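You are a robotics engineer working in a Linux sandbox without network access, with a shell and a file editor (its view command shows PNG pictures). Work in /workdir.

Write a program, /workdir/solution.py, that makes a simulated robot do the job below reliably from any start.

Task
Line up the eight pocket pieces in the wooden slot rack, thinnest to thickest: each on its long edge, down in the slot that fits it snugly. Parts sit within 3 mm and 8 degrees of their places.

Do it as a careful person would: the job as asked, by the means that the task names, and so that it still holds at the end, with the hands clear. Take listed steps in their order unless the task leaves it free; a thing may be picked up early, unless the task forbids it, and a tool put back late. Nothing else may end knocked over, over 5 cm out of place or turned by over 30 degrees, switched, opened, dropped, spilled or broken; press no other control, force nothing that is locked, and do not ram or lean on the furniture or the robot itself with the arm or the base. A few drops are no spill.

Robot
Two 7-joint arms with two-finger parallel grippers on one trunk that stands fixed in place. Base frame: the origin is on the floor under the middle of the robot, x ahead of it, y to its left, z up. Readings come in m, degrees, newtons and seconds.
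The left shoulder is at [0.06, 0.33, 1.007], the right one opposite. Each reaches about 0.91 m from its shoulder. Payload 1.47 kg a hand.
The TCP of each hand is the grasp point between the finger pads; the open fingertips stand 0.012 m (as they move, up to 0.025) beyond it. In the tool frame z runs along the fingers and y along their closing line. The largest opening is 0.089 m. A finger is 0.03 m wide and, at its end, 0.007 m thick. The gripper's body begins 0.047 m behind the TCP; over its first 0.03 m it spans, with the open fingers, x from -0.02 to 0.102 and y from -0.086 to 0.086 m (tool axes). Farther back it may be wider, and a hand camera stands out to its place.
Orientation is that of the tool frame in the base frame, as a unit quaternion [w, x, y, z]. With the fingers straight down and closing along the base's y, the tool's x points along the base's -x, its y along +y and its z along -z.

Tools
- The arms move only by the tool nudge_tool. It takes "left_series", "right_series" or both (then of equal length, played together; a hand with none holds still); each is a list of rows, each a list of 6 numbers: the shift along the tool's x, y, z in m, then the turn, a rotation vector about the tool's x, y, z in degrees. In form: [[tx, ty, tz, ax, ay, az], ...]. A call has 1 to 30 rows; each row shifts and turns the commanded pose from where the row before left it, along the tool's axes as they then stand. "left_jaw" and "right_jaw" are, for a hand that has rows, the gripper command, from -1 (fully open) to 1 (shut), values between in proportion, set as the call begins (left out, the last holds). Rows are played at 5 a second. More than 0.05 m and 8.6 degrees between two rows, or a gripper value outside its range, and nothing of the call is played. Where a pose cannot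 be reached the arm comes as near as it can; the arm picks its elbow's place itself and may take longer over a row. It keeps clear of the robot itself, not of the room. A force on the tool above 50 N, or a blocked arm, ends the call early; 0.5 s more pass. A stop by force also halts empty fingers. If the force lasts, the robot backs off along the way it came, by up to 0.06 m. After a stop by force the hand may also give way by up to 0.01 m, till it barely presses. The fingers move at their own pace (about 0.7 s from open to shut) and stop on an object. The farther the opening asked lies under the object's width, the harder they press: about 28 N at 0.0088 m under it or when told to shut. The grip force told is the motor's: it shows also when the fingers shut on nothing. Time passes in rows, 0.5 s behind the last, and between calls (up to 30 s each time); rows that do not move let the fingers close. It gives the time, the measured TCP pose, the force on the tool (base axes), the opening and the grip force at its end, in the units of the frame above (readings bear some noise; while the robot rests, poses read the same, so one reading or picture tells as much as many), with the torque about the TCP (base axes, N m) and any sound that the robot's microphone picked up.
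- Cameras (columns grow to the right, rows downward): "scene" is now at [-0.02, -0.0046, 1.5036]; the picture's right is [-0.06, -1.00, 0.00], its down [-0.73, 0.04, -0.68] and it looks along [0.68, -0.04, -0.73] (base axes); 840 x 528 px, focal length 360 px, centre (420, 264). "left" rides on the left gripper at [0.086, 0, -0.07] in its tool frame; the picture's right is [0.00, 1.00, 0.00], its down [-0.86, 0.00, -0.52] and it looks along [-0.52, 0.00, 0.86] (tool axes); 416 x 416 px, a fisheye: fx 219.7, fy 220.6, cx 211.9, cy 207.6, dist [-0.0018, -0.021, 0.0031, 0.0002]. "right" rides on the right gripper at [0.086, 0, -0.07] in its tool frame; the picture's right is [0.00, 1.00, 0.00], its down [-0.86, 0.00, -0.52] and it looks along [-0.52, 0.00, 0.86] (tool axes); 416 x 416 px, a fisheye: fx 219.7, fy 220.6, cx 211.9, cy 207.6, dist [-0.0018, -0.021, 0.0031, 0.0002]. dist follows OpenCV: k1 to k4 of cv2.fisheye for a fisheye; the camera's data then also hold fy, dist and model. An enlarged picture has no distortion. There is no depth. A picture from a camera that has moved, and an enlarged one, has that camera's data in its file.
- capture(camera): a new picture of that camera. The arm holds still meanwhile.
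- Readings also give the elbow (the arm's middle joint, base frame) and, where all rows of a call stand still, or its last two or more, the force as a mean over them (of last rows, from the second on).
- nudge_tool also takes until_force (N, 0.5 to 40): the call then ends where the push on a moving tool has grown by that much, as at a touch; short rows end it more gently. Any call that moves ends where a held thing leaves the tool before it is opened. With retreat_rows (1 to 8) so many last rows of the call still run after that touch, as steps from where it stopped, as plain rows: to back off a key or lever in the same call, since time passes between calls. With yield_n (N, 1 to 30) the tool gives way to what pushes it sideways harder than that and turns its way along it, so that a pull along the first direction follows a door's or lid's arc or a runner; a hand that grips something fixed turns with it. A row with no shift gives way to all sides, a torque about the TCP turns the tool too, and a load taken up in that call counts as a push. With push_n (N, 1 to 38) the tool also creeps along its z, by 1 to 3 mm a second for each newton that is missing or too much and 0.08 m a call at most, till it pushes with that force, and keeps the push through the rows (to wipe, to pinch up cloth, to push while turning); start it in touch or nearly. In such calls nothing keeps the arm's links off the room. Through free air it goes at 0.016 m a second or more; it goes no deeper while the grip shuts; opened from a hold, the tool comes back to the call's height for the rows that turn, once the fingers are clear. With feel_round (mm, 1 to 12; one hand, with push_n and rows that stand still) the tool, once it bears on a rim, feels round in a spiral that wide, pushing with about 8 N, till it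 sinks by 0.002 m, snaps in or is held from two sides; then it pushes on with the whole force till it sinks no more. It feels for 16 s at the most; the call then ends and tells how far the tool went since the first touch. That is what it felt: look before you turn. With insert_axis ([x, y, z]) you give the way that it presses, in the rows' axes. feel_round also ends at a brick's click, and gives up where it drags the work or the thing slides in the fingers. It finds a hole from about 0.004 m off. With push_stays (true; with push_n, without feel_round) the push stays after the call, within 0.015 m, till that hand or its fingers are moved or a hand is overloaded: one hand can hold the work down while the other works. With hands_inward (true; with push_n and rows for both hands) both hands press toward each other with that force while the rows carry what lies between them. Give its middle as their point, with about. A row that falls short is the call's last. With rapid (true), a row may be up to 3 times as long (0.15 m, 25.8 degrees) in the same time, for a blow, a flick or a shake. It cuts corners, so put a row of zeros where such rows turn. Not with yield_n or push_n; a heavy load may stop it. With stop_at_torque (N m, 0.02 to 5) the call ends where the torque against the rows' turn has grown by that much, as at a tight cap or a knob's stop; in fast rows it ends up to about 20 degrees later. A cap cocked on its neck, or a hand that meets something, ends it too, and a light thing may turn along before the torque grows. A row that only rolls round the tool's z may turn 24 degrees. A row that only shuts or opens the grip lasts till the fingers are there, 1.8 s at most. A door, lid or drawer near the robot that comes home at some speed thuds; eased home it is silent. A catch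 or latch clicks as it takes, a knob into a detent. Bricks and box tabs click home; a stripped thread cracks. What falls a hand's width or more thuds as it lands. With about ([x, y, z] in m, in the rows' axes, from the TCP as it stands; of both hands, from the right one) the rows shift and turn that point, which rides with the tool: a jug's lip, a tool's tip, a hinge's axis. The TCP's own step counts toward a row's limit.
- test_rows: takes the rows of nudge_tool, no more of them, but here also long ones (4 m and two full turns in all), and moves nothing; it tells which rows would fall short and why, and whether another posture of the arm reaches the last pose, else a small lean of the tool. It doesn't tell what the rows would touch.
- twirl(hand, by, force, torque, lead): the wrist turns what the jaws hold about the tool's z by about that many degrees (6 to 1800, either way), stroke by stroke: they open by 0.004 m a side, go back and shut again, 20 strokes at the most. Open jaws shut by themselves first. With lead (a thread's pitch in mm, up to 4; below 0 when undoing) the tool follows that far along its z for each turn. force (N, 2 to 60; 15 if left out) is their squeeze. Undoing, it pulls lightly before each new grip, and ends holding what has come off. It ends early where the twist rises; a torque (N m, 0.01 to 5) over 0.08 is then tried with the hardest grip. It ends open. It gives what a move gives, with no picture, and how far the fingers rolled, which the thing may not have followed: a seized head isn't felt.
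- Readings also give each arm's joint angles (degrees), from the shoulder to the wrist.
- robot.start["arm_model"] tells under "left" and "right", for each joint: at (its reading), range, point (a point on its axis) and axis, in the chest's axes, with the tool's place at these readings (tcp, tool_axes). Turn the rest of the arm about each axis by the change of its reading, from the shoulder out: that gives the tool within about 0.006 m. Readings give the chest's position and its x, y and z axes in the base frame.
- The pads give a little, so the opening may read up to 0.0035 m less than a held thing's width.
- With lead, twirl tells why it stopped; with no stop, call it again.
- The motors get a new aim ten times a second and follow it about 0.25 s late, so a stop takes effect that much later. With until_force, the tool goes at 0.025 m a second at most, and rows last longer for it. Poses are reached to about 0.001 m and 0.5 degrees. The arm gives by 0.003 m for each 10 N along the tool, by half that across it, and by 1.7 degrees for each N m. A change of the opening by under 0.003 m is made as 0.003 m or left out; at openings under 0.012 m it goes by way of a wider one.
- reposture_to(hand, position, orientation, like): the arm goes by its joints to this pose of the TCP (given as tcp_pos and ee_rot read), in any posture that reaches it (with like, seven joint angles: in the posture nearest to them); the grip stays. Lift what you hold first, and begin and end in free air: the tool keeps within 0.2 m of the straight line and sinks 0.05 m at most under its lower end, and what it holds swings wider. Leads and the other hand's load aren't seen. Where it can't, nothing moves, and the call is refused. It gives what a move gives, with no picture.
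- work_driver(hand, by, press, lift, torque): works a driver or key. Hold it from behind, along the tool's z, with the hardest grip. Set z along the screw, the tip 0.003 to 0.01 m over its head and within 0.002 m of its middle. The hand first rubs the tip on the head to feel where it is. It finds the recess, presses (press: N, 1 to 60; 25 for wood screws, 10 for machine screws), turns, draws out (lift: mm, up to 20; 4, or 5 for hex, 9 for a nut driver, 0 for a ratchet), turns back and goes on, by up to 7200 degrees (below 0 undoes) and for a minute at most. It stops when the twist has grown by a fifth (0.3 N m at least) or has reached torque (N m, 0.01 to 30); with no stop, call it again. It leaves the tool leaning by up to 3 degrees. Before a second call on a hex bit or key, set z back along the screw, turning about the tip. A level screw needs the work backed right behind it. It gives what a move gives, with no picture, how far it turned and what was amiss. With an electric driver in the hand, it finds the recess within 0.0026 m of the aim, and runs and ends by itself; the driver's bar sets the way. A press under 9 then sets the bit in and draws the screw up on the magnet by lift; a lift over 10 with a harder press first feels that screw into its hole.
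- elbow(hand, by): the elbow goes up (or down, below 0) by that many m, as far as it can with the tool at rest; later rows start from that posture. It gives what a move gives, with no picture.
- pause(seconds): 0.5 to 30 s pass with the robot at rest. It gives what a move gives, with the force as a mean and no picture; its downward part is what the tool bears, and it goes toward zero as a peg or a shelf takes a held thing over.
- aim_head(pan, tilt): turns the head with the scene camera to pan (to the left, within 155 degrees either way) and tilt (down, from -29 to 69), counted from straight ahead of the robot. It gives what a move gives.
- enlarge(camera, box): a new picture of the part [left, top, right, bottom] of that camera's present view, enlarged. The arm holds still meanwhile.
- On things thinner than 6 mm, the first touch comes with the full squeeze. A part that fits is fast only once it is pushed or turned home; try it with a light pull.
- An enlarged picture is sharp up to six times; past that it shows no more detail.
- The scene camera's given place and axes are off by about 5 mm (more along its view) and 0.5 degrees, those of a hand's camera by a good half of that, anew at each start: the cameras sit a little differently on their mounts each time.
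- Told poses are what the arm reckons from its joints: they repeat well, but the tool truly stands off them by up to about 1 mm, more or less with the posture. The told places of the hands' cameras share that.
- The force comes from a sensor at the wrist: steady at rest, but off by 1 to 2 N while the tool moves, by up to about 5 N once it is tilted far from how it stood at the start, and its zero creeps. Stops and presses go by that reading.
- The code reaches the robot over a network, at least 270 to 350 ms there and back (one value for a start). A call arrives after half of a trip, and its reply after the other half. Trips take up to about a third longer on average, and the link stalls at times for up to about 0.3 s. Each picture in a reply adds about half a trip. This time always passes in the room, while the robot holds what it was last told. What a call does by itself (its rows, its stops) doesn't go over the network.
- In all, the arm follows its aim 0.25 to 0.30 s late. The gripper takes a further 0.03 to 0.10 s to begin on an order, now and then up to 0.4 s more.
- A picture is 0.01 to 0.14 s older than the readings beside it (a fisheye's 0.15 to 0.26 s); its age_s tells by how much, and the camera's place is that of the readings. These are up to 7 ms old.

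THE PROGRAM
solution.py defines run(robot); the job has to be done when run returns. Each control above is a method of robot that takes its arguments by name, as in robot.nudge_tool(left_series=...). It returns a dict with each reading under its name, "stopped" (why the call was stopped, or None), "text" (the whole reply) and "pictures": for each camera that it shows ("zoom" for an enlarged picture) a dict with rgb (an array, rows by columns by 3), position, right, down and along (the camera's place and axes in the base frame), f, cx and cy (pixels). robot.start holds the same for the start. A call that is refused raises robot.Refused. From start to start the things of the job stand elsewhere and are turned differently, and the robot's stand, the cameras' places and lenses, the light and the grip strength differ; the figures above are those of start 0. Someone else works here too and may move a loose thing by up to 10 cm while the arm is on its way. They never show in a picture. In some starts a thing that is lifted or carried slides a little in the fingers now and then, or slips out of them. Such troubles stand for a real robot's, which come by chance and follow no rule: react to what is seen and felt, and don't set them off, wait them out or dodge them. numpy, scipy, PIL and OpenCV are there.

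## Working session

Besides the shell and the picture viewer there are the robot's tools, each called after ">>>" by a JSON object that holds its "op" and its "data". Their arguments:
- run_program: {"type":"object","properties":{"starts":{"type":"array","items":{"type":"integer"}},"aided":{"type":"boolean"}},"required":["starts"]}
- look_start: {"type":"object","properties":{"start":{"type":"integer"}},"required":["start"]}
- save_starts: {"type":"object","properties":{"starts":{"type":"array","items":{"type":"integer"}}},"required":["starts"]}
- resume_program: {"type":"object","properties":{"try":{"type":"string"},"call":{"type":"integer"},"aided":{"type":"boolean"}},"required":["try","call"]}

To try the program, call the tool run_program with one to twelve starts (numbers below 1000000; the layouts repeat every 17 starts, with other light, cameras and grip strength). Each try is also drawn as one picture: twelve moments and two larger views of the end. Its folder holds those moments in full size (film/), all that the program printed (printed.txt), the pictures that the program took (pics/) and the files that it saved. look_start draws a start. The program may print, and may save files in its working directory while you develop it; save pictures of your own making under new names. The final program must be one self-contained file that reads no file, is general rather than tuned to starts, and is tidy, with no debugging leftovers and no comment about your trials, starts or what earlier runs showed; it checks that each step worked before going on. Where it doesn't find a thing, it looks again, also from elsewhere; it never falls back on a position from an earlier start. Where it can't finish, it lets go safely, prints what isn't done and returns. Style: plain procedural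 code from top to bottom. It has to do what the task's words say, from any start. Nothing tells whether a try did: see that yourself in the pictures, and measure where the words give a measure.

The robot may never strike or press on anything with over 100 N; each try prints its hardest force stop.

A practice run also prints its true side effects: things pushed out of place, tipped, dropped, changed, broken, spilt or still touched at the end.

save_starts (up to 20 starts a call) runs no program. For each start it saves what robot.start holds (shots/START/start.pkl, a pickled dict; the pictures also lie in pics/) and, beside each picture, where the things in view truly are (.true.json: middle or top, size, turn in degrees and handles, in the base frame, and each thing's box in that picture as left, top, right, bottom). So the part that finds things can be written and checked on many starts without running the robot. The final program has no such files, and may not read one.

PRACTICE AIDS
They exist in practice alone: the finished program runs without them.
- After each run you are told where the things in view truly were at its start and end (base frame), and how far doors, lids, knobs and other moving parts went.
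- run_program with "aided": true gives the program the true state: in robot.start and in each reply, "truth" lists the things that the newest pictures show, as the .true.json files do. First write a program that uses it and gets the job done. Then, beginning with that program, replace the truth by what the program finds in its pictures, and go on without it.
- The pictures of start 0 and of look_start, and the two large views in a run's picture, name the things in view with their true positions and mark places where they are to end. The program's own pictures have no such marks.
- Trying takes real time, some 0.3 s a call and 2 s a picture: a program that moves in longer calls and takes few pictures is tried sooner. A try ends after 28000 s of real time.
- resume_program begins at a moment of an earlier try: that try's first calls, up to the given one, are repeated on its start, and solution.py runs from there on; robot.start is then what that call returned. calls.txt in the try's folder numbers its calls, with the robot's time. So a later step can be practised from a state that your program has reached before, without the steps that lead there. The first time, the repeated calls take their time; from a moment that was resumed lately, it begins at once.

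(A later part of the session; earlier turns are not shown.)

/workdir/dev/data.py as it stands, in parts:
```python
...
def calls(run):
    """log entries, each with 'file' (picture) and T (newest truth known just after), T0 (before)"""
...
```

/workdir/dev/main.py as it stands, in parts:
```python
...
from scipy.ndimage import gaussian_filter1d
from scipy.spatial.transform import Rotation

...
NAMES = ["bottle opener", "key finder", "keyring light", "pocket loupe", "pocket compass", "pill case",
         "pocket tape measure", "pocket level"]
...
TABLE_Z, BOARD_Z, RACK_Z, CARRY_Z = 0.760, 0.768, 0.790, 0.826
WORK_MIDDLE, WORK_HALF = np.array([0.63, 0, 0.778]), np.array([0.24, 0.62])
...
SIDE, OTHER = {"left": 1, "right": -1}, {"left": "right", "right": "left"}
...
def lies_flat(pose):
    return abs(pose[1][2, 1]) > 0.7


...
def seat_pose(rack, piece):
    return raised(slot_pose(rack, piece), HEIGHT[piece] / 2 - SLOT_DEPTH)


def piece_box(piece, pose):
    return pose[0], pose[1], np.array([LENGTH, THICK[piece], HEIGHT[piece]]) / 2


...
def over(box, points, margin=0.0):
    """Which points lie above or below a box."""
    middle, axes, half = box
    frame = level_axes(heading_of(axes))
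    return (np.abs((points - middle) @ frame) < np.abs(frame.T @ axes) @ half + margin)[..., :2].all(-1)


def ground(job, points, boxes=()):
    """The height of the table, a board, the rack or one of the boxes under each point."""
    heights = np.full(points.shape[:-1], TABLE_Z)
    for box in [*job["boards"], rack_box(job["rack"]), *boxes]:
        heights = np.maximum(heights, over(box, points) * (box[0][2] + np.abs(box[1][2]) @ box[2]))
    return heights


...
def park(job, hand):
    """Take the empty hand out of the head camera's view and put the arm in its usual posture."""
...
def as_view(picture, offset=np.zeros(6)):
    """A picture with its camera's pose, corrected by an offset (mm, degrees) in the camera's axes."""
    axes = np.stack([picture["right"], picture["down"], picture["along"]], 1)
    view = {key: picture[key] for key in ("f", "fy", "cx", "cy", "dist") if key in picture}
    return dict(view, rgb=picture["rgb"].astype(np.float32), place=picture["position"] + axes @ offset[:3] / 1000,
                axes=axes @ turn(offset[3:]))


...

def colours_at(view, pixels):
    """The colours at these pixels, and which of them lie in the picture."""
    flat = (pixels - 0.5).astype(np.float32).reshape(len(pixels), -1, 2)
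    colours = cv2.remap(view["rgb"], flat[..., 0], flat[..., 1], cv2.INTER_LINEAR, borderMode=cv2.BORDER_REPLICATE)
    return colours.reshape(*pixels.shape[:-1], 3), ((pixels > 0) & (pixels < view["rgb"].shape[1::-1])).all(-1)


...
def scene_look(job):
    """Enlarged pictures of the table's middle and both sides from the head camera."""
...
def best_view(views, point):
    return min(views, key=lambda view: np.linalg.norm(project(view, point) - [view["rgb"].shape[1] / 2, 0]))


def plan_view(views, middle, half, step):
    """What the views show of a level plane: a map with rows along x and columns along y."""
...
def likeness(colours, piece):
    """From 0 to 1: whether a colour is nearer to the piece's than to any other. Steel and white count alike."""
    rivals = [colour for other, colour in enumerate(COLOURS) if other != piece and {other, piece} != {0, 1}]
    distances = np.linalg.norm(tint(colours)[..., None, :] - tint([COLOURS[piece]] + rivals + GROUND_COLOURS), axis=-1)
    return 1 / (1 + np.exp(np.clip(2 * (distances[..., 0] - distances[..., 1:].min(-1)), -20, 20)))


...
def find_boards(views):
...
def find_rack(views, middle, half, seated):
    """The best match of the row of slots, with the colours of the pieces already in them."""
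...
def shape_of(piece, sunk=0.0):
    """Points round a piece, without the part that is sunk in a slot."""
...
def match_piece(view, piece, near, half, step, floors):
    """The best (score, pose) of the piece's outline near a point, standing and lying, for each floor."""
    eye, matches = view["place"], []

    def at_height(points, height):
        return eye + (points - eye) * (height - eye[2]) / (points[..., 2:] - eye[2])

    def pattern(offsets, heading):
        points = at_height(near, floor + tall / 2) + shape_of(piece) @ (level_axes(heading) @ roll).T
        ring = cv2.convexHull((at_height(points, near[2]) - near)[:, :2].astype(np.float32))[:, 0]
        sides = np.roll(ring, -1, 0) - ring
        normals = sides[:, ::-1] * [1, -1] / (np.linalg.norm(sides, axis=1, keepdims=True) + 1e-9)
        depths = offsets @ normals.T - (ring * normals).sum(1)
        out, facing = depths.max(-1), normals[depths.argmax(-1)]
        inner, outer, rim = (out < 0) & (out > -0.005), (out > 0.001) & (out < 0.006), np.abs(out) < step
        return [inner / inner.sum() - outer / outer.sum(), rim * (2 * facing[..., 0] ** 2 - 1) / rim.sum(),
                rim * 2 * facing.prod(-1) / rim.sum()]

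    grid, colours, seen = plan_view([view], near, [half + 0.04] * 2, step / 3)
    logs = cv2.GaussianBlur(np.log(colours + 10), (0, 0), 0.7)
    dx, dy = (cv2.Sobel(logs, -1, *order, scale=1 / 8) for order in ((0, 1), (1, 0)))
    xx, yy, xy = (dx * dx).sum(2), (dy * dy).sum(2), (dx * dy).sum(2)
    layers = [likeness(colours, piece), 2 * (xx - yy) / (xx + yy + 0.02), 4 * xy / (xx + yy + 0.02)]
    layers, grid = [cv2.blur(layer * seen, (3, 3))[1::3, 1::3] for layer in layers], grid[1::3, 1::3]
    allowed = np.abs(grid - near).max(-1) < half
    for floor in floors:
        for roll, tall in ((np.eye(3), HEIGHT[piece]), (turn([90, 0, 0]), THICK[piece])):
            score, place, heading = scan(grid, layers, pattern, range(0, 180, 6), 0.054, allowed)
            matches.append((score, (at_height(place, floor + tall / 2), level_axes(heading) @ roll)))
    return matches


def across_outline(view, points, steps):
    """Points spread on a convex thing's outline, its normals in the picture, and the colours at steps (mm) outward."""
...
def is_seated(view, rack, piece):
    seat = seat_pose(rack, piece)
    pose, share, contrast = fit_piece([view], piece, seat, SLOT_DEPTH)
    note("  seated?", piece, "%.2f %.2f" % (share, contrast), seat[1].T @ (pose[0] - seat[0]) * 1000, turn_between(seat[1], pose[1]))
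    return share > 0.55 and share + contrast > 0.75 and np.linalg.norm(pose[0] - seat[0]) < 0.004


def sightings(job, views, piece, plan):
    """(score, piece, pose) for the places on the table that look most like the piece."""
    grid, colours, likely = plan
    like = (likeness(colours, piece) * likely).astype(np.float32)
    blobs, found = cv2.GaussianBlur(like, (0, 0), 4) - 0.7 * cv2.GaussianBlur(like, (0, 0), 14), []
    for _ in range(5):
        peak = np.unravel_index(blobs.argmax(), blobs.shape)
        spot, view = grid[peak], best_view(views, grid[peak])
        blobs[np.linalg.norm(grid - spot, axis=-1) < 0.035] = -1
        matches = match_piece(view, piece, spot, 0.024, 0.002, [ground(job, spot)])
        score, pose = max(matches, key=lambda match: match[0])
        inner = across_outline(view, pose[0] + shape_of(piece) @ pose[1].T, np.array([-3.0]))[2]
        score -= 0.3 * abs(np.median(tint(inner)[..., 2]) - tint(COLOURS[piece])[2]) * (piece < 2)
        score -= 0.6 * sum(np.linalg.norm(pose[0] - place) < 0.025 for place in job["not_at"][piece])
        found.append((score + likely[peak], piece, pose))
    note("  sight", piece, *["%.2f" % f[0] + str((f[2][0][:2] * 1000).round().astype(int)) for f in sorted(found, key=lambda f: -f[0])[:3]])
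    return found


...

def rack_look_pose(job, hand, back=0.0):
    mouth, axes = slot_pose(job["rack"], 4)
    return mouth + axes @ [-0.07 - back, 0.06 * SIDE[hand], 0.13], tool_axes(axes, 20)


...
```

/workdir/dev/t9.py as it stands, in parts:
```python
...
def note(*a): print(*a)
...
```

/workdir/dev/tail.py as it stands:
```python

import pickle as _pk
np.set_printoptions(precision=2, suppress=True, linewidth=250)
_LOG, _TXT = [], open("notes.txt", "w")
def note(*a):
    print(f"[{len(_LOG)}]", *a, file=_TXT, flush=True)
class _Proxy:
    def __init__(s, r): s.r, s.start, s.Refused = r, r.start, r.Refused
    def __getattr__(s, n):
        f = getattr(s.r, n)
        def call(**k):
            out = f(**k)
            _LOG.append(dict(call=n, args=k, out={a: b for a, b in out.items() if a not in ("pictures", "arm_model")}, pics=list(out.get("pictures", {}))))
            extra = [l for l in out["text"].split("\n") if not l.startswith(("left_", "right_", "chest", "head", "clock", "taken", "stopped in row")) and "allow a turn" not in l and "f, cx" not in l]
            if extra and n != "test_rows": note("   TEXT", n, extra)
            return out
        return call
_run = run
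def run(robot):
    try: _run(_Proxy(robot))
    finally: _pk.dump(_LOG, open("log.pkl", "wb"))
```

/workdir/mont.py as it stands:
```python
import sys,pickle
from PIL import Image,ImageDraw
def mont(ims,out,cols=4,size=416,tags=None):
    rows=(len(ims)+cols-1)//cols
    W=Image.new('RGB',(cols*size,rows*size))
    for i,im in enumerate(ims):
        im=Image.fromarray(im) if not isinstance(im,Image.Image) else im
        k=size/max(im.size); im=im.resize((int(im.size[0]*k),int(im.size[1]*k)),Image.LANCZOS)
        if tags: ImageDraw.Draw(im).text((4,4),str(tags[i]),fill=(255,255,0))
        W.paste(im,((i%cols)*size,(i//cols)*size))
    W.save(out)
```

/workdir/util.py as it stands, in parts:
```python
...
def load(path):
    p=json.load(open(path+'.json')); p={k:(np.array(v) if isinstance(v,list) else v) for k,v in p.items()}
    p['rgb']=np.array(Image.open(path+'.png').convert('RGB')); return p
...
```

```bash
    outline = lattice(np.linspace(-1, 1, 7), np.linspace(-1, 1, 7))
    for heading in range(-60, 61, 30):
        axes = level_axes(heading + 90 * (hold["width"] == LENGTH))
        room = [0.050, 0.030, 0] if flat else [0.034, 0.032, 0]
        uneven = sum(weight * (ground(job, spots[:, None] + outline * half @ axes.T, boxes) != floors[:, None]).any(1)
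                     for weight, half in ((8, [0.034, 0.02, 0]), (2, room), (1, np.add(room, 0.01))))
        for spot, floor, cost in zip(spots, floors, uneven):
            if floor < RACK_Z - 0.01 and cost < 8:
                cost += np.linalg.norm(spot - job["aim"][hold["hand"]][0]) + abs(heading) / 300
                options.append((cost, (np.r_[spot[:2], floor], level_axes(heading)), axes))
    best = np.inf, None
    for cost, foot, axes in sorted(options, key=lambda option: option[0])[::3]:
        if cost < best[0] and reaches(hold, foot):
            later = [face_hold(hand, piece, lean) for hand in SIDE for lean in (LEANS[:1] if flat else LEANS)]
            useful = any(reaches(then, (foot[0] + 0.02 * axes[:, 0], axes)) and (flat or can_insert(job, piece, then))
                         for then in later)
            best = min(best, (cost + 6 * (not useful), foot), key=lambda option: option[0])
    note("  spot", best[0], best[1] and best[1][0] * 1000, best[1] and heading_of(best[1][1]))
    return best[1]


# ---------------------------------------------------------------- handling a piece

def surroundings(place):
    return place + lattice([-0.06, 0.06], [-0.06, 0.06])


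def locate(job, hand, piece):
    """Measure a loose piece from two sides and end above it; gives the hold and its foot, or None."""
    place = job["loose"][piece][0]
    axes = level_axes(np.degrees(np.arctan2(place[1] - 0.33 * SIDE[hand], place[0] - 0.06)))
    look = hold_pose(face_hold(hand, piece, 25), (place + axes @ [0, 0.045 * SIDE[hand], 0.075], axes))
    views = []
    for _ in range(4):
        travel(job, hand, look, OPENING)
        views = views[-1:] + [hand_look(job, hand, surroundings(place))]
        if np.linalg.norm(place - seat_pose(job["rack"], piece)[0]) < 0.03 and is_seated(views[-1], job["rack"], piece):
            job["seated"].append(piece)
            del job["loose"][piece]
            return None
        pose = measure_piece(job, views, piece, place)
        if pose is None and len(views) > 1:
            views = views[-1:]
            pose = measure_piece(job, views, piece, place)
        if pose is None:
            job["not_at"][piece].append(place)
            return None
        job["loose"][piece], place = pose, pose[0]
        choice = choose_hold(job, piece, pose, [hand])
        if choice is None:
            return None
        look = raised(hold_pose(*choice[1:]), CARRY_Z + 0.002 - min(choice[2][0][2], BOARD_Z))
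        if len(views) > 1:
            note("  hold", piece, "%.2f" % choice[0], choice[1], "%.0f" % heading_of(choice[2][1]))
            return choice[1:]
    return None


def pick(job, piece, hold, foot):
    """Take the piece and lift it to the carrying height. Tells whether it is held."""
    hand, flat, goal = hold["hand"], hold["rise"] < SLOT_DEPTH, hold_pose(hold, foot)
    above = raised(goal, max(0.04, CARRY_Z - foot[0][2]))
    if not move(job, hand, [above], gap=hold["width"] + SPARE) and not travel(job, hand, above):
        return False
    down = move(job, hand, [raised(goal, -0.012 if flat else 0)], step=0.005, until_force=5)
    short = tool_pose(job, hand)[0][2] - goal[0][2]
    if flat and not down and short < THICK[piece] / 2:
        down = lift(job, hand, 0.001 + tip_length(hold["width"]) - tip_length(hold["width"] + SPARE))
    if down:
        grip(job, hand, 0)
    note("  pick", piece, down, "%.1f" % (short * 1000), job["now"][hand + "_finger_gap"], job["now"][hand + "_contact_force"])
    if down and not holding(job, hold):
        job["not_at"][piece].append(foot[0])
        grip(job, hand, hold["width"] + SPARE)
    move(job, hand, [(np.r_[job["aim"][hand][0][:2], above[0][2]], above[1])], step=0.02)
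    return down and holding(job, hold)


def carry(job, hold, foot):
    """Take the held piece to the carrying height above a pose. Tells whether it got there, still held."""
    pose = hold_pose(hold, (np.r_[foot[0][:2], CARRY_Z], foot[1]))
    return travel(job, hold["hand"], pose, step=0.03) and holding(job, hold)


def hand_over(job, piece, hold):
    """Pass a lying piece, held by its ends, to the other hand, which takes it by its faces. Gives the hold then."""
    giver, taker = hold["hand"], OTHER[hold["hand"]]
    middle = np.array([min(job["rack"][0][0], 0.66), 0, 0.875])
    given = level_axes(90 * SIDE[giver]) @ turn([0, 45, 0])
    taken = turn([45 * SIDE[giver], 0, 0])
    new_hold = face_hold(taker, piece, 0)
    foot = middle - taken[:, 2] * HEIGHT[piece] / 2
    give, take = hold_pose(hold, (middle - given[:, 2] * THICK[piece] / 2, given)), hold_pose(new_hold, (foot, taken))
    ready = take[0] - 0.05 * take[1][:, 2], take[1]
    if not (travel(job, giver, give, step=0.03) and travel(job, taker, ready, THICK[piece] + SPARE + 0.004)):
        return hold
    if holding(job, hold) and move(job, taker, [take], step=0.005, until_force=6):
        grip(job, taker, 0)
    note("  pass", job["now"][giver + "_finger_gap"], job["now"][taker + "_finger_gap"], job["now"][taker + "_contact_force"], job["now"]["stopped"])
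    if not holding(job, new_hold):
        grip(job, taker, THICK[piece] + SPARE + 0.004)
        move(job, taker, [ready], step=0.02)
        return hold
    grip(job, giver, OPENING)
    move(job, giver, [(give[0] - 0.06 * give[1][:, 2], give[1])], step=0.02)
    return new_hold


def held_boxes(job, piece, hold, foot):
    """The boxes of the fingers and of the piece between them."""
    place, axes = tool_pose(job, hold["hand"])
    return [(place - 0.03 * axes[:, 2], axes, np.array([0.018, THICK[piece] / 2 + 0.012, 0.055])),
            piece_box(piece, (np.r_[foot[0][:2], CARRY_Z + HEIGHT[piece] / 2], foot[1]))]


def aim_at_slot(job, piece, hold):
    """Measure the slot from just above it, following the rack if it has been moved. Tells whether it is known."""
    hand = hold["hand"]
    for _ in range(4):
        mouth, axes = slot_pose(job["rack"], piece)
        foot = mouth - 0.025 * axes[:, 0], axes
        if not (can_insert(job, piece, hold) and carry(job, hold, foot)):
            return False
        view = hand_look(job, hand, mouth + lattice([-0.065, 0.045], [-0.055, 0.055]) @ axes.T)
        rack, share = fit_rack(view, job["rack"], other_pieces(job, piece) + held_boxes(job, piece, hold, foot))
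        if share > 0.6:
            job["rack"] = rack
            return True
        lift(job, hand, 0.05)
        measure_rack(job, hand, held_boxes(job, piece, hold, foot)[:1])
    return False


def insert(job, piece, hold):
    """Lower the held piece to the bottom of its slot. Tells whether it went in."""
    hand, (mouth, axes) = hold["hand"], slot_pose(job["rack"], piece)
    entry, bottom = (hold_pose(hold, (mouth + depth * axes[:, 2], axes)) for depth in (0.008, -SLOT_DEPTH))
    move(job, hand, [raised(entry, 0.024), entry], step=0.015)
    for _ in range(3):
        place, tool = tool_pose(job, hand)
        off = axes.T @ (place - entry[0] + 0.03 * (tool[:, 2] - entry[1][:, 2]))
        note("  mouth", off * 1000, turn_between(entry[1], tool))
        if abs(off[1]) < 0.0004 and np.linalg.norm(turn_between(entry[1], tool)) < 0.6:
            break
        job["aim"][hand] = place, tool
        move(job, hand, [entry])
    if not holding(job, hold):
        return False
    touched = not move(job, hand, [raised(bottom, -0.006)], step=0.003, until_force=6)
    note("  down", touched, axes.T @ (tool_pose(job, hand)[0] - bottom[0]) * 1000, job["now"][hand + "_contact_force"])
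    if touched and holding(job, hold) and 0.0025 < tool_pose(job, hand)[0][2] - bottom[0][2] < SLOT_DEPTH + 0.008:
        job["now"] = job["robot"].nudge_tool(**{hand + "_series": [[0] * 6]}, push_n=10, feel_round=4,
                                             insert_axis=(-bottom[1].T @ axes[:, 2]).tolist())
        job["aim"][hand] = tool_pose(job, hand)
        note("  FEEL", axes.T @ (tool_pose(job, hand)[0] - bottom[0]) * 1000, job["now"]["stopped"])
    return touched and holding(job, hold) and tool_pose(job, hand)[0][2] - bottom[0][2] < SLOT_DEPTH - 0.003


def let_go(job, hold):
    grip(job, hold["hand"], hold["width"] + 0.012)
    lift(job, hold["hand"], 0.06)


def set_down(job, piece, hold, foot):
    """Lower the held piece till it rests, at a free spot or else where it came from, and let go of it."""
    foot = free_spot(job, piece, hold) or foot
    if not carry(job, hold, foot) and not holding(job, hold):
        return
    move(job, hold["hand"], [raised(hold_pose(hold, foot), -0.015)], step=0.004, until_force=4)
    note("  set down", (tool_pose(job, hold["hand"])[0] - hold_pose(hold, foot)[0]) * 1000, job["now"][hold["hand"] + "_contact_force"])
    let_go(job, hold)


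def place_piece(job, hand, piece):
    """Bring a loose piece into its slot, or else a step nearer to that. Tells whether it is seated."""
    found = locate(job, hand, piece)
    if found is None:
        return piece in job["seated"]
    hold, foot = found
    astray = over(rack_box(job["rack"]), foot[0], 0.01)
    if not pick(job, piece, hold, foot):
        job["failed"][piece].append((hand, hold["width"]))
        return False
    job["failed"][piece], job["not_at"][piece] = [], []
    del job["loose"][piece]
    if can_hand_over(hold) and not astray:
        hold = hand_over(job, piece, hold)
        hand = hold["hand"]
        park(job, OTHER[hand])
    for _ in range(2):
        if not aim_at_slot(job, piece, hold):
            break
        if insert(job, piece, hold):
            let_go(job, hold)
            seated = is_seated(hand_look(job, hand, surroundings(seat_pose(job["rack"], piece)[0])), job["rack"], piece)
            job["seated"] += [piece] * seated
            return seated
        lift(job, hand, 0.02)
    if holding(job, hold):
        set_down(job, piece, hold, foot)
    return False


# ---------------------------------------------------------------- the job

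def run(robot):
    job = dict(robot=robot, now=robot.start, seated=[], loose={}, scene_shift=np.zeros(3), tries=[0] * 8,
               failed=[[] for _ in NAMES], not_at=[[] for _ in NAMES], offset={hand: np.zeros(6) for hand in SIDE},
               lens={hand: as_view(robot.start["pictures"][hand]) for hand in SIDE})
    job["aim"] = {hand: tool_pose(job, hand) for hand in SIDE}
    robot.aim_head(pan=0, tilt=48)
    job["lens"]["scene"] = as_view(robot.capture(camera="scene")["pictures"]["scene"])
    prepared = False
    for _ in range(24):
        if not survey(job):
            continue
        if len(job["seated"]) == 8:
            break
        if not prepared:
            prepared = prepare(job)
            if not prepared:
                continue
        piece, hand = next_piece(job, "left")
        if piece is None:
            break
        while piece is not None:
            note("PIECE", piece, hand, "t=%.0f" % job["now"]["clock"])
            park(job, OTHER[hand])
            job["tries"][piece] += 1
            if not place_piece(job, hand, piece):
                break
            piece, hand = next_piece(job, hand)
    for hand in SIDE:
        park(job, hand)
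    missing = [name for piece, name in enumerate(NAMES) if piece not in job["seated"]]
    print("Not in its slot: " + ", ".join(missing) if missing else "All eight pieces stand in their slots.")
EOF
cat > dev/mk.sh <<'EOF'
#!/bin/sh
cd /workdir && cat dev/main.py dev/tail.py $1 > solution.py && python -m py_compile solution.py
EOF
chmod +x dev/mk.sh && dev/mk.sh && wc -l dev/main.py
cat > dev/t9.py <<'EOF'
import sys,time; sys.path[:0]=['/workdir/dev']
from data import *
import numpy as np
np.set_printoptions(precision=2,suppress=True,linewidth=200)
def note(*a): print(*a)
exec(open('/workdir/dev/main.py').read())
from PIL import Image
from mont import mont
def newjob(): return dict(seated=[], loose={}, scene_shift=np.zeros(3), tries=[0] * 8, failed=[[] for _ in NAMES], not_at=[[] for _ in NAMES])
if __name__=='__main__':
  park=lambda *a:None
  for r in sorted(glob.glob('/workdir/runs/009_*')):
    L=calls(r); job=newjob()
    for part in (0,1):
        P=[l for l in L if l['call']=='enlarge' and l['args']['camera']=='scene'][3*part:3*part+3]
        T=L[P[-1]['n']]['T']; vs=[as_view(load(l['file'])) for l in P]; t0=time.time()
        scene_look=lambda job:vs
        lines=[]; note=lambda *a:lines.append(a)
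        survey(job)
        print(r[-2:],part,'%.0fs'%(time.time()-t0),*[a for a in lines[0][1]],lines[1])
        for i in range(8):
            d=(job['loose'][i][0]-T[NAMES[i]]['centre'])*1000 if i in job['loose'] else np.full(3,99)
            fl=abs(T[NAMES[i]]['tilt']-90)<45
            if np.linalg.norm(d)>28 or fl!=lies_flat(job['loose'][i]): print('   BAD',i,d,T[NAMES[i]]['centre'],T[NAMES[i]]['tilt'],i in job['loose'] and lies_flat(job['loose'][i]),*lines[2+i])
EOF
cd dev && python t9.py
```

```text
958 dev/main.py
34 0 8s (0.78, array([0.7 , 0.32]), 2) (0.8, array([ 0.69, -0.26]), -2) ('find_rack 0.68', array([672.,  52.]), np.int64(278))
   BAD 0 [ 99.48 671.16   0.  ] [0.646, -0.308, 0.781] 0 False   sight 0 2.08[745 363] 2.04[743 363] 1.56[ 650 -310]
   BAD 1 [-102.97 -672.2     0.  ] [0.749, 0.365, 0.783] 0 False   sight 1 1.64[741 360] 1.35[751 360] 0.90[ 646 -307]
34 1 8s (0.71, array([0.7 , 0.31]), 2) (0.88, array([ 0.69, -0.26]), -2) ('find_rack 0.49', array([672.,  52.]), np.int64(278))
   BAD 0 [ 63.74 272.58 -32.  ] [0.655, -0.04, 0.804] 1 True   sight 0 2.07[719 233] 1.86[656 -42] 1.49[837 154]
   BAD 1 [115.81  22.2   -8.  ] [0.722, 0.235, 0.773] 90 True   sight 1 2.03[718 230] 1.54[838 257] 1.47[840 153]
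   BAD 2 [-10.85  -3.22   7.5 ] [0.716, -0.141, 0.766] 90 False   sight 2 2.32[ 705 -144] 2.26[ 713 -142] 1.72[666 256]
35 0 9s (0.82, array([0.54, 0.28]), -12) (0.8, array([ 0.53, -0.3 ]), 2) ('find_rack 0.70', array([530., -34.]), np.int64(78))
   BAD 0 [100.09 674.34  -0.  ] [0.498, -0.355, 0.781] 0 False   sight 0 2.28[598 319] 2.17[600 319] 1.89[ 491 -348]
   BAD 1 [-113.88 -661.93    0.  ] [0.603, 0.317, 0.783] 0 False   sight 1 2.15[596 318] 1.79[598 318] 1.18[514 341]
35 1 8s (0.85, array([0.54, 0.28]), -12) (0.77, array([ 0.53, -0.3 ]), 2) ('find_rack 0.57', array([530., -34.]), np.int64(78))
36 0 9s (0.83, array([0.55, 0.35]), -6) (0.85, array([ 0.56, -0.32]), 6) ('find_rack 0.60', array([530.,  12.]), np.int64(110))
   BAD 0 [ 89.06 768.02   0.  ] [0.517, -0.373, 0.781] 0 False   sight 0 2.18[606 395] 2.01[616 398] 1.99[ 520 -366]
   BAD 1 [ -77.07 -740.81    0.  ] [0.594, 0.378, 0.783] 0 False   sight 1 1.89[602 392] 1.68[606 392] 1.25[ 517 -363]
36 1 8s (0.88, array([0.55, 0.35]), -6) (0.84, array([ 0.56, -0.32]), 6) ('find_rack 0.56', array([530.,  12.]), np.int64(110))
37 0 9s (0.85, array([0.56, 0.44]), -2) (0.83, array([ 0.55, -0.19]), 2) ('find_rack 0.69', array([604.,  96.]), np.int64(268))
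   BAD 0 [100.06 720.64   0.  ] [0.506, -0.234, 0.781] 0 False   sight 0 2.24[606 487] 2.14[608 487] 1.74[ 502 -238]
   BAD 1 [-104.96 -727.7     0.  ] [0.606, 0.492, 0.783] 0 False   sight 1 1.85[602 483] 1.40[608 483] 1.04[ 501 -236]
37 1 8s (0.92, array([0.56, 0.44]), -2) (0.83, array([ 0.55, -0.19]), 0) ('find_rack 0.57', array([604.,  96.]), np.int64(266))
   BAD 0 [-35.48 360.68 -32.  ] [0.587, -0.044, 0.796] 74 True   sight 0 2.58[552 317] 1.99[575 -59] 1.76[601 226]
   BAD 1 [127.56  38.15  10.  ] [0.552, 0.322, 0.765] 90 False   sight 1 2.53[543 312] 2.47[543 312] 1.52[591 220]
   BAD 3 [-8.28 -9.19  8.  ] [0.485, 0.287, 0.767] 90 False   sight 3 2.70[477 278] 2.65[482 281] 1.91[481 -64]
38 0 9s (0.81, array([0.62, 0.37]), -2) (0.94, array([ 0.62, -0.24]), 0) ('find_rack 0.65', array([680.,  50.]), np.int64(268))
   BAD 0 [106.79 711.93   0.  ] [0.565, -0.295, 0.781] 0 False   sight 0 2.00[672 417] 1.98[670 417] 1.64[ 574 -286]
   BAD 1 [ -81.46 -677.36    0.  ] [0.654, 0.394, 0.783] 0 False   sight 1 1.94[666 414] 1.81[670 414] 1.07[ 573 -283]
38 1 8s (0.87, array([0.62, 0.37]), -2) (1.0, array([ 0.62, -0.24]), 0) ('find_rack 0.43', array([680.,  50.]), np.int64(268))
   BAD 1 [119.9   89.98  10.  ] [0.642, 0.228, 0.765] 90 False   sight 1 1.83[ 577 -295] 1.64[598 251] 1.39[762 318]
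   BAD 4 [20.41 20.07 -7.  ] [0.601, 0.23, 0.775] 90 True   sight 4 2.61[621 250] 2.24[613 248] 1.70[673 -44]
   BAD 5 [ 43.81   7.38 -30.  ] [0.68, -0.112, 0.799] 90 True   sight 5 2.87[ 724 -105] 2.75[ 693 -100] 1.13[ 894 -299]
39 0 9s (0.84, array([0.71, 0.38]), 0) (0.83, array([ 0.67, -0.24]), 0) ('find_rack 0.67', array([696.,  22.]), np.int64(264))
   BAD 0 [113.45 711.91  -0.  ] [0.64, -0.289, 0.781] 0 False   sight 0 2.08[753 423] 2.00[755 423] 1.39[818 303]
   BAD 1 [  46.9  -128.41    0.  ] [0.762, 0.427, 0.783] 0 False   sight 1 1.98[749 420] 1.96[749 420] 1.47[809 299]
39 1 9s (0.9, array([0.7 , 0.38]), 0) (0.87, array([ 0.67, -0.24]), 0) ('find_rack 0.50', array([696.,  22.]), np.int64(264))
   BAD 5 [ 21.91  -5.05 -34.  ] [0.71, -0.053, 0.803] 91 True   sight 5 3.14[732 -58] 2.98[701 -56] 1.83[713  49]
   BAD 7 [ 20.4   -3.02 -32.5 ] [0.725, 0.054, 0.806] 1 False   sight 7 2.14[745  51] 2.01[714  49] 2.00[703 -56]
42 0 10s (0.87, array([0.67, 0.28]), -6) (0.85, array([ 0.65, -0.36]), 2) ('find_rack 0.72', array([662., -26.]), np.int64(298))
   BAD 0 [112.59 743.32   0.  ] [0.607, -0.42, 0.781] 0 False   sight 0 2.21[720 323] 2.13[722 325] 1.82[ 610 -404]
   BAD 1 [-104.69 -709.55    0.  ] [0.711, 0.309, 0.783] 0 False   sight 1 1.98[718 322] 1.66[722 322] 1.20[632 336]
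42 1 9s (0.94, array([0.67, 0.28]), -6) (0.77, array([ 0.65, -0.36]), 2) ('find_rack 0.62', array([660., -28.]), np.int64(298))
   BAD 1 [ 15.59  17.73 -10.  ] [0.682, 0.283, 0.783] 180 True   sight 1 2.82[698 301] 2.82[698 301] 2.29[ 615 -244]
   BAD 4 [ 33.1   16.84 -29.5 ] [0.639, 0.068, 0.806] 0 False   sight 4 2.31[672  85] 2.27[672  85] 1.72[ 586 -346]
45 0 9s (0.84, array([0.63, 0.28]), 4) (0.88, array([ 0.62, -0.36]), 6) ('find_rack 0.64', array([598., -64.]), np.int64(94))
45 1 9s (0.9, array([0.63, 0.28]), 4) (0.86, array([ 0.62, -0.36]), 6) ('find_rack 0.44', array([598., -64.]), np.int64(94))
   BAD 0 [13.3   2.79  9.  ] [0.535, -0.273, 0.772] 90 False   sight 0 2.14[ 548 -270] 2.11[587 -53] 2.09[589 -53]
   BAD 3 [185.97 303.03 -25.  ] [0.594, 0.027, 0.8] 25 False   sight 3 2.01[780 330] 1.98[635  27] 1.84[585  24]
```

```bash
cd /workdir/dev && cat > t10.py <<'EOF'
from t9 import *
ims=[];tags=[]
for r in sorted(glob.glob('/workdir/runs/009_*')):
    L=calls(r)
    for part in (0,1):
        P=[l for l in L if l['call']=='enlarge' and l['args']['camera']=='scene'][3*part:3*part+3]
        T=L[P[-1]['n']]['T']; vs=[as_view(load(l['file'])) for l in P]
        for i in (0,1):
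            c=np.array(T[NAMES[i]]['centre']); v=best_view(vs,c)
            out=[]
            for j in (0,1):
                s,pose=max(match_piece(v,j,c,0.024,0.002,[T[NAMES[i]]['foot_top_z'][0]]),key=lambda m:m[0])
                inner=across_outline(v,pose[0]+shape_of(j)@pose[1].T,np.array([-2.,-4]))[2]
                out.append('%.2f'%s+str(np.percentile(inner.mean(-1),[25,50,75,90]).round()))
            print(r[-2:],part,i,*out,'white',np.percentile(np.concatenate([w['rgb'].mean(-1).ravel() for w in vs]),[50,95]).round())
            ims.append(plan_view([v],pose[0],(.05,.05),.0005)[1][::-1,::-1].astype(np.uint8)); tags.append('%s %d'%(r[-2:],i))
mont(ims,'/workdir/pics/m.png',8,160,tags)
EOF
python t10.py
```

```text
34 0 0 1.08[ 52.  67. 114. 118.] 0.75[ 35.  58. 114. 118.] white [111. 190.]
34 0 1 1.15[ 81. 142. 206. 214.] 1.15[ 70. 123. 206. 217.] white [111. 190.]
34 1 0 1.04[ 97. 118. 169. 190.] 0.80[ 67.  96. 164. 185.] white [110. 193.]
34 1 1 1.21[123. 193. 199. 206.] 1.20[101. 153. 197. 205.] white [110. 193.]
35 0 0 1.11[ 70. 103. 156. 172.] 0.89[ 49.  83. 155. 171.] white [151. 217.]
35 0 1 1.30[103. 139. 221. 233.] 1.44[ 98. 136. 196. 231.] white [151. 217.]
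35 1 0 1.52[136. 159. 170. 193.] 1.05[ 62. 123. 161. 168.] white [154. 223.]
35 1 1 1.16[ 99. 169. 233. 241.] 1.12[ 97. 168. 233. 239.] white [154. 223.]
36 0 0 1.21[ 68. 104. 163. 169.] 0.99[ 40.  73. 164. 169.] white [137. 195.]
36 0 1 1.19[ 97. 134. 204. 216.] 1.35[ 86. 132. 211. 216.] white [137. 195.]
36 1 0 1.82[183. 201. 224. 241.] 1.27[109. 172. 213. 238.] white [140. 202.]
36 1 1 1.49[168. 197. 212. 219.] 1.69[161. 181. 210. 216.] white [140. 202.]
37 0 0 1.29[ 60.  74. 147. 154.] 1.00[ 37.  66. 146. 155.] white [122. 182.]
37 0 1 1.28[ 86. 139. 195. 204.] 1.28[ 76. 131. 203. 207.] white [122. 182.]
37 1 0 1.09[ 95. 116. 196. 205.] 0.92[ 84. 111. 189. 208.] white [121. 186.]
37 1 1 1.79[195. 200. 204. 207.] 1.49[163. 199. 203. 207.] white [121. 186.]
38 0 0 1.11[ 64.  80. 131. 133.] 0.84[ 46.  70. 131. 133.] white [137. 193.]
38 0 1 1.13[105. 173. 215. 228.] 1.29[ 84. 169. 217. 224.] white [137. 193.]
38 1 0 1.22[ 56. 118. 136. 147.] 1.15[ 87. 122. 138. 143.] white [134. 195.]
38 1 1 1.01[104. 128. 226. 234.] 0.99[115. 126. 186. 233.] white [134. 195.]
39 0 0 1.09[ 71.  95. 184. 191.] 0.96[ 46.  82. 183. 190.] white [130. 198.]
39 0 1 1.11[101. 145. 207. 231.] 1.31[ 85. 133. 206. 228.] white [130. 198.]
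39 1 0 1.57[ 80. 180. 200. 205.] 1.13[ 67. 158. 197. 203.] white [128. 198.]
39 1 1 0.99[123. 185. 220. 229.] 0.99[ 96. 159. 216. 223.] white [128. 198.]
42 0 0 1.00[ 67.  97. 163. 168.] 0.79[ 49.  80. 163. 169.] white [143. 198.]
42 0 1 1.26[113. 139. 203. 223.] 1.28[106. 142. 207. 222.] white [143. 198.]
42 1 0 1.45[168. 186. 213. 243.] 1.36[140. 186. 229. 240.] white [143. 200.]
42 1 1 1.49[170. 201. 234. 239.] 1.76[154. 200. 229. 235.] white [143. 200.]
45 0 0 1.08[ 65.  97. 172. 178.] 0.89[ 51.  81. 173. 180.] white [151. 204.]
45 0 1 1.32[118. 168. 212. 223.] 1.43[104. 169. 221. 231.] white [151. 204.]
45 1 0 1.39[163. 184. 189. 207.] 1.16[117. 159. 188. 192.] white [151. 205.]
45 1 1 1.28[161. 187. 221. 235.] 1.44[169. 184. 215. 231.] white [151. 205.]
```

View /workdir/pics/m.png

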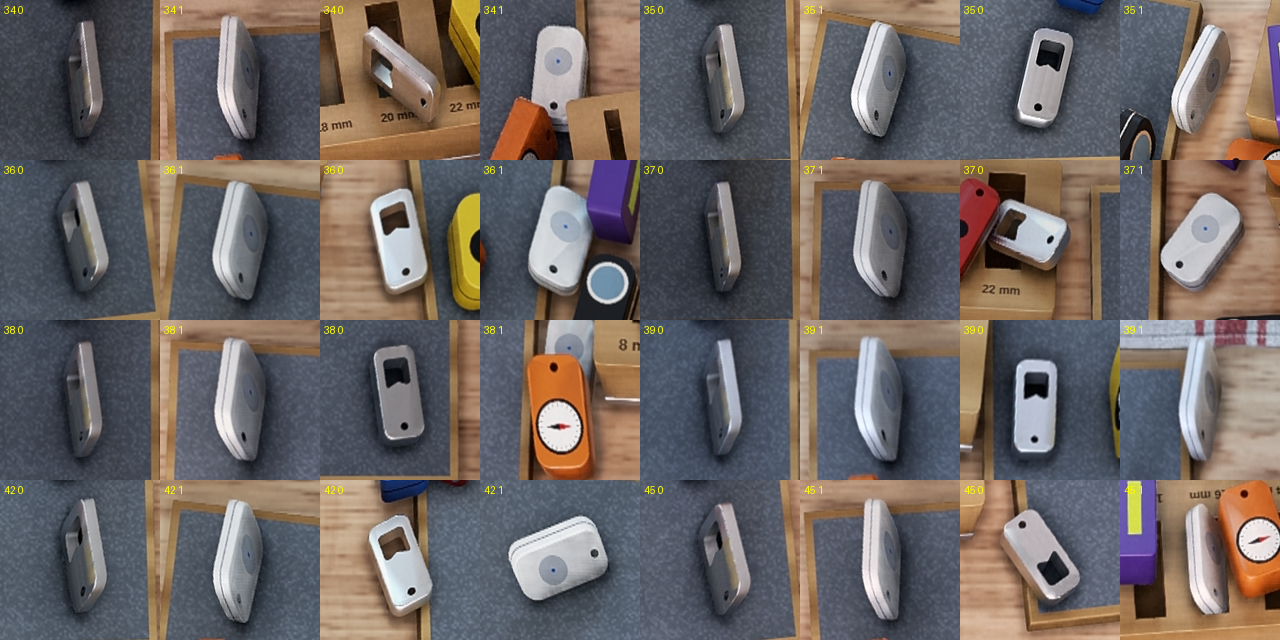

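```bash
cd /workdir/dev && python - <<'EOF'
s=open('main.py').read()
a=s.index('def sightings('); b=s.index('def rack_look_pose')
s=s[:a]+'''def sightings(job, views, piece, grid, colours, likely):
    """(score, piece, pose) for the places on the table that look most like the piece."""
    like = (likeness(colours, piece) * likely).astype(np.float32)
    blobs, found = cv2.GaussianBlur(like, (0, 0), 4) - 0.7 * cv2.GaussianBlur(like, (0, 0), 14), []
    for _ in range(5):
        peak = np.unravel_index(blobs.argmax(), blobs.shape)
        spot, view = grid[peak], best_view(views, grid[peak])
        blobs[np.linalg.norm(grid - spot, axis=-1) < 0.035] = -1
        floor = next(floor for floor in (RACK_Z, BOARD_Z, TABLE_Z)
                     if ground(job, at_height(view, spot, floor + 0.015)) > floor - 0.004)
        score, pose = max(match_piece(view, piece, spot, 0.024, 0.002, [floor]), key=lambda match: match[0])
        score += likely[peak] - 0.6 * sum(np.linalg.norm(pose[0] - place) < 0.03 for place in job["not_at"][piece])
        if piece in job["loose"] and np.linalg.norm(pose[0] - job["loose"][piece][0]) < 0.02:
            score += 0.3
        found.append((score, piece, pose))
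    note("  sight", piece, *["%.2f" % f[0] + str((f[2][0][:2] * 1000).round().astype(int)) for f in sorted(found, key=lambda f: -f[0])[:3]])
    return found


def share_out(found):
    """Give each piece one of its sightings, no two the same place, so that the scores add up highest."""
    places, scores, poses = [], np.zeros((len(NAMES), len(found))), {}
    for score, piece, pose in sorted(found, key=lambda sighting: -sighting[0]):
        at = next((k for k, place in enumerate(places) if np.linalg.norm(place - pose[0]) < 0.022), len(places))
        if at == len(places):
            places.append(pose[0])
        if (piece, at) not in poses:
            scores[piece, at], poses[piece, at] = score, pose
    pairs = zip(*linear_sum_assignment(scores, maximize=True))
    return {int(piece): poses[piece, at] for piece, at in pairs if (piece, at) in poses}


def survey(job):
    """Find the boards, the rack and all pieces with the head camera. Tells whether the rack was seen."""
    for hand in SIDE:
        park(job, hand)
    views = scene_look(job)
    job["boards"] = find_boards(views)
    score, job["rack"] = find_rack(views, WORK_MIDDLE, WORK_HALF, job["seated"])
    if score < 0.25:
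        return False
    view = best_view(views, job["rack"][0])
    job["seated"] = [piece for piece in job["seated"] if is_seated(view, job["rack"], piece)]
    grid, colours, seen = plan_view(views, WORK_MIDDLE, WORK_HALF, 0.002)
    first = plan_view([dict(old, place=new["place"]) for old, new in zip(job.setdefault("first_views", views), views)],
                      WORK_MIDDLE, WORK_HALF, 0.002)[1]
    change = np.abs(cv2.GaussianBlur(np.log((colours + 10) / (first + 10)), (0, 0), 1.5)).max(-1)
    likely = cv2.dilate(np.uint8(change > 0.2), np.ones((9, 9))) > 0
    for board in job["boards"]:
        likely |= over(board, grid, 0.005)
    for piece in job["seated"]:
        seen &= ~over(piece_box(piece, seat_pose(job["rack"], piece)), at_height(view, grid, RACK_Z + 0.01), 0.008)
    job["loose"] = share_out([sighting for piece in range(len(NAMES)) if piece not in job["seated"] for sighting in
                              sightings(job, views, piece, grid, colours, seen * np.where(likely, 1, 0.3))])
    note("SURVEY seated", job["seated"], {k: ((p[0] * 1000).round().astype(int).tolist(), "flat" if lies_flat(p) else "up") for k, p in sorted(job["loose"].items())})
    return True


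'''+s[b:]
s=s.replace('''    eye, matches = view["place"], []

    def at_height(points, height):
        return eye + (points - eye) * (height - eye[2]) / (points[..., 2:] - eye[2])

''','').replace('at_height(near,','at_height(view, near,').replace('at_height(points, near','at_height(view, points, near').replace('at_height(place,','at_height(view, place,')
s=s.replace('allowed = np.abs(grid - near).max(-1) < half','allowed, matches = np.abs(grid - near).max(-1) < half, []')
s=s.replace('''def colours_at(''','''def at_height(view, points, height):
    """Where the lines of sight to the points cross a level plane."""
    eye = view["place"]
    return eye + (points - eye) * (height - eye[2]) / (points[..., 2:] - eye[2])


def colours_at(''')
s=s.replace('from scipy.spatial','from scipy.optimize import linear_sum_assignment\nfrom scipy.spatial')
open('main.py','w').write(s)
EOF
python t9.py | cut -c1-200
```

```text
34 0 8s (0.78, array([0.7 , 0.32]), 2) (0.8, array([ 0.69, -0.26]), -2) ('find_rack 0.68', array([672.,  52.]), np.int64(278))
34 1 9s (0.71, array([0.7 , 0.31]), 2) (0.88, array([ 0.69, -0.26]), -2) ('find_rack 0.49', array([672.,  52.]), np.int64(278))
   BAD 0 [ 41.46 265.57 -10.  ] [0.655, -0.04, 0.804] 1 True   sight 0 2.24[696 226] 2.01[656 -42] 1.62[837 154]
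   BAD 2 [-10.85  -3.22   7.5 ] [0.716, -0.141, 0.766] 90 False   sight 2 2.32[ 705 -144] 2.26[ 713 -142] 1.72[666 256]
35 0 8s (0.82, array([0.54, 0.28]), -12) (0.8, array([ 0.53, -0.3 ]), 2) ('find_rack 0.70', array([530., -34.]), np.int64(78))
35 1 8s (0.85, array([0.54, 0.28]), -12) (0.77, array([ 0.53, -0.3 ]), 2) ('find_rack 0.57', array([530., -34.]), np.int64(78))
36 0 8s (0.83, array([0.55, 0.35]), -6) (0.85, array([ 0.56, -0.32]), 6) ('find_rack 0.60', array([530.,  12.]), np.int64(110))
36 1 8s (0.88, array([0.55, 0.35]), -6) (0.84, array([ 0.56, -0.32]), 6) ('find_rack 0.56', array([530.,  12.]), np.int64(110))
37 0 8s (0.85, array([0.56, 0.44]), -2) (0.83, array([ 0.55, -0.19]), 2) ('find_rack 0.69', array([604.,  96.]), np.int64(268))
37 1 8s (0.92, array([0.56, 0.44]), -2) (0.83, array([ 0.55, -0.19]), 0) ('find_rack 0.57', array([604.,  96.]), np.int64(266))
   BAD 0 [-35.48 360.68 -32.  ] [0.587, -0.044, 0.796] 74 True   sight 0 2.82[552 317] 2.06[575 -59] 1.84[601 226]
   BAD 1 [  19.71 -379.12   40.  ] [0.552, 0.322, 0.765] 90 False   sight 1 2.56[543 312] 2.50[543 312] 1.89[572 -57]
   BAD 3 [-8.28 -9.19  8.  ] [0.485, 0.287, 0.767] 90 False   sight 3 2.70[477 278] 2.65[482 281] 1.91[481 -64]
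38 0 8s (0.81, array([0.62, 0.37]), -2) (0.94, array([ 0.62, -0.24]), 0) ('find_rack 0.65', array([680.,  50.]), np.int64(268))
38 1 8s (0.87, array([0.62, 0.37]), -2) (1.0, array([ 0.62, -0.24]), 0) ('find_rack 0.43', array([680.,  50.]), np.int64(268))
   BAD 1 [-44.43  23.09   0.  ] [0.642, 0.228, 0.765] 90 True   sight 1 2.18[ 577 -295] 2.07[598 251] 1.72[677 247]
   BAD 4 [20.41 20.07 -7.  ] [0.601, 0.23, 0.775] 90 True   sight 4 2.61[621 250] 2.24[613 248] 1.70[673 -44]
39 0 7s (0.84, array([0.71, 0.38]), 0) (0.83, array([ 0.67, -0.24]), 0) ('find_rack 0.67', array([696.,  22.]), np.int64(264))
   BAD 0 [177.56 592.16  -9.  ] [0.64, -0.289, 0.781] 0 True   sight 0 2.11[753 423] 2.02[755 423] 1.55[818 303]
39 1 8s (0.9, array([0.7 , 0.38]), 0) (0.87, array([ 0.67, -0.24]), 0) ('find_rack 0.50', array([696.,  22.]), np.int64(264))
42 0 8s (0.87, array([0.67, 0.28]), -6) (0.85, array([ 0.65, -0.36]), 2) ('find_rack 0.72', array([662., -26.]), np.int64(298))
42 1 8s (0.94, array([0.67, 0.28]), -6) (0.77, array([ 0.65, -0.36]), 2) ('find_rack 0.62', array([660., -28.]), np.int64(298))
   BAD 1 [ 15.59  17.73 -10.  ] [0.682, 0.283, 0.783] 180 True   sight 1 2.89[698 301] 2.89[698 301] 2.36[ 615 -244]
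   BAD 4 [ 33.1   16.84 -29.5 ] [0.639, 0.068, 0.806] 0 False   sight 4 2.31[672  85] 2.28[643  81] 1.73[ 593 -350]
45 0 8s (0.84, array([0.63, 0.28]), 4) (0.88, array([ 0.62, -0.36]), 6) ('find_rack 0.64', array([598., -64.]), np.int64(94))
45 1 8s (0.9, array([0.63, 0.28]), 4) (0.86, array([ 0.62, -0.36]), 6) ('find_rack 0.44', array([598., -64.]), np.int64(94))
   BAD 0 [17.6  -2.22  1.  ] [0.535, -0.273, 0.772] 90 False   sight 0 2.36[ 553 -275] 2.28[587 -53] 2.25[589 -53]
   BAD 3 [185.97 303.03 -25.  ] [0.594, 0.027, 0.8] 25 False   sight 3 2.01[780 330] 1.98[606  26] 1.84[585  24]
```

```bash
cd /workdir/dev && python - <<'EOF'
s=open('main.py').read()
s=s.replace('''    like = (likeness(colours, piece) * likely).astype(np.float32)''','''    like = (likeness(colours, piece) * likely ** 2).astype(np.float32)''')
s=s.replace('''    for _ in range(5):
        peak''','''    for _ in range(6):
        peak''')
a=s.index('        floor = next(floor for'); b=s.index('        score += likely[peak]')
s=s[:a]+'''        score, (place, axes) = max(match_piece(view, piece, spot, 0.024, 0.002, [TABLE_Z]), key=lambda match: match[0])
        for floor in (RACK_Z, BOARD_Z, TABLE_Z):
            pose = at_height(view, place, place[2] + floor - TABLE_Z), axes
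            if ground(job, pose[0]) > floor - 0.004:
                break
'''+s[b:]
open('main.py','w').write(s)
EOF
python t9.py | cut -c1-200 | grep -v "find_rack"; ./mk.sh
```

```text
   BAD 2 [-10.85  -3.22   7.5 ] [0.716, -0.141, 0.766] 90 False   sight 2 2.32[ 705 -144] 2.26[ 713 -142] 1.72[666 256]
   BAD 0 [-35.48 360.68 -32.  ] [0.587, -0.044, 0.796] 74 True   sight 0 2.82[552 317] 2.80[552 317] 2.07[585 -54]
   BAD 1 [  21.64 -375.27   40.  ] [0.552, 0.322, 0.765] 90 False   sight 1 2.56[543 312] 2.50[543 312] 1.94[574 -53]
   BAD 3 [-8.28 -9.19  8.  ] [0.485, 0.287, 0.767] 90 False   sight 3 2.70[477 278] 2.65[482 281] 2.04[ 696 -278]
   BAD 1 [-44.43  23.09   0.  ] [0.642, 0.228, 0.765] 90 True   sight 1 2.16[ 577 -295] 2.07[598 251] 1.72[677 247]
   BAD 4 [20.41 20.07 -7.  ] [0.601, 0.23, 0.775] 90 True   sight 4 2.61[621 250] 2.24[613 248] 1.71[673 -44]
   BAD 1 [ 15.59  17.73 -10.  ] [0.682, 0.283, 0.783] 180 True   sight 1 2.86[698 301] 2.84[688 297] 2.36[ 615 -244]
   BAD 0 [11.31  0.8   9.  ] [0.535, -0.273, 0.772] 90 False   sight 0 2.36[ 546 -272] 2.28[589 -53] 2.26[589 -53]
   BAD 3 [185.97 303.03 -25.  ] [0.594, 0.027, 0.8] 25 False   sight 3 2.01[780 330] 1.98[608  26] 1.85[583  24]
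```

>>> {"op": "run_program", "data": {"starts": [0]}}

```text
start 0: the program crashed; ended at 76 s after 33 calls; force stops 0; side effects: none; picture: runs/011_start0/film.png
truly, at the start (base frame, m): slot rack middle [0.663, 0.053, 0.778], turned -81.0 degrees; bottle opener middle [0.646, -0.308, 0.781], turned -83.0 degrees; key finder middle [0.749, 0.365, 0.783], turned -94.0 degrees; keyring light middle [0.738, -0.221, 0.781], turned 81.0 degrees; pocket loupe middle [0.661, 0.272, 0.783], turned -78.0 degrees; pocket compass middle [0.659, 0.362, 0.784], turned 96.0 degrees; pill case middle [0.736, -0.311, 0.782], turned -100.0 degrees; pocket tape measure middle [0.648, -0.218, 0.785], turned -88.0 degrees; pocket level middle [0.751, 0.275, 0.781], turned -92.0 degrees; line-up parts board middle [0.705, 0.319, 0.764], turned -88.0 degrees
truly, at the end (base frame, m): slot rack middle [0.663, 0.053, 0.778], turned -81.0 degrees; bottle opener middle [0.646, -0.308, 0.781], turned -83.0 degrees; key finder middle [0.749, 0.365, 0.783], turned -94.0 degrees; keyring light middle [0.738, -0.221, 0.781], turned 81.0 degrees; pocket loupe middle [0.661, 0.272, 0.783], turned -78.0 degrees; pocket compass middle [0.659, 0.362, 0.784], turned 96.0 degrees; pill case middle [0.736, -0.311, 0.782], turned -100.0 degrees; pocket tape measure middle [0.648, -0.218, 0.785], turned -88.0 degrees; pocket level middle [0.691, -0.077, 0.792], turned -82.0 degrees; line-up parts board middle [0.692, -0.265, 0.764], turned -91.0 degrees; steel carabiner middle [0.869, -0.379, 0.767], turned -82.0 degrees; striped linen tea towel middle [1.041, 0.0, 0.761], its own corners [[0.831, 0.305, 0.761], [0.834, -0.295, 0.761], [1.256, -0.299, 0.761],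 [1.254, 0.301, 0.762]], 100% lying open; orange slider pen middle [0.913, -0.402, 0.769], turned -86.0 degrees; line-up parts board middle [0.705, 0.319, 0.764], turned -88.0 degrees; capsule cap middle [0.87, -0.447, 0.802], turned -90.0 degrees; white slider pen middle [0.94, -0.396, 0.769], turned -92.0 degrees
truly, parts that move: tare key slides from 0 (shut) to 2 (open) mm: -0 at the start, -0 to -0 on the way, -0 at the end; scale power key slides from 0 (shut) to 2 (open) mm: -0 at the start, -0 to -0 on the way, -0 at the end; lifting lever turns from 0 (shut) to 38 (open) degrees: -0 at the start, -0 to -0 on the way, -0 at the end; carabiner gate turns from 0 (shut) to 32 (open) degrees: -0 at the start, -0 to -0 on the way, -0 at the end
Traceback (most recent call last):
  File "solution.py", line 991, in run
    try: _run(_Proxy(robot))
         ~~~~^^^^^^^^^^^^^^^
  File "solution.py", line 965, in run
    if not place_piece(job, hand, piece):
           ~~~~~~~~~~~^^^^^^^^^^^^^^^^^^
  File "solution.py", line 931, in place_piece
    job["seated"] += [piece] * seated
                     ~~~~~~~~^~~~~~~~
TypeError: can't multiply sequence by non-int of type 'numpy.bool'
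```

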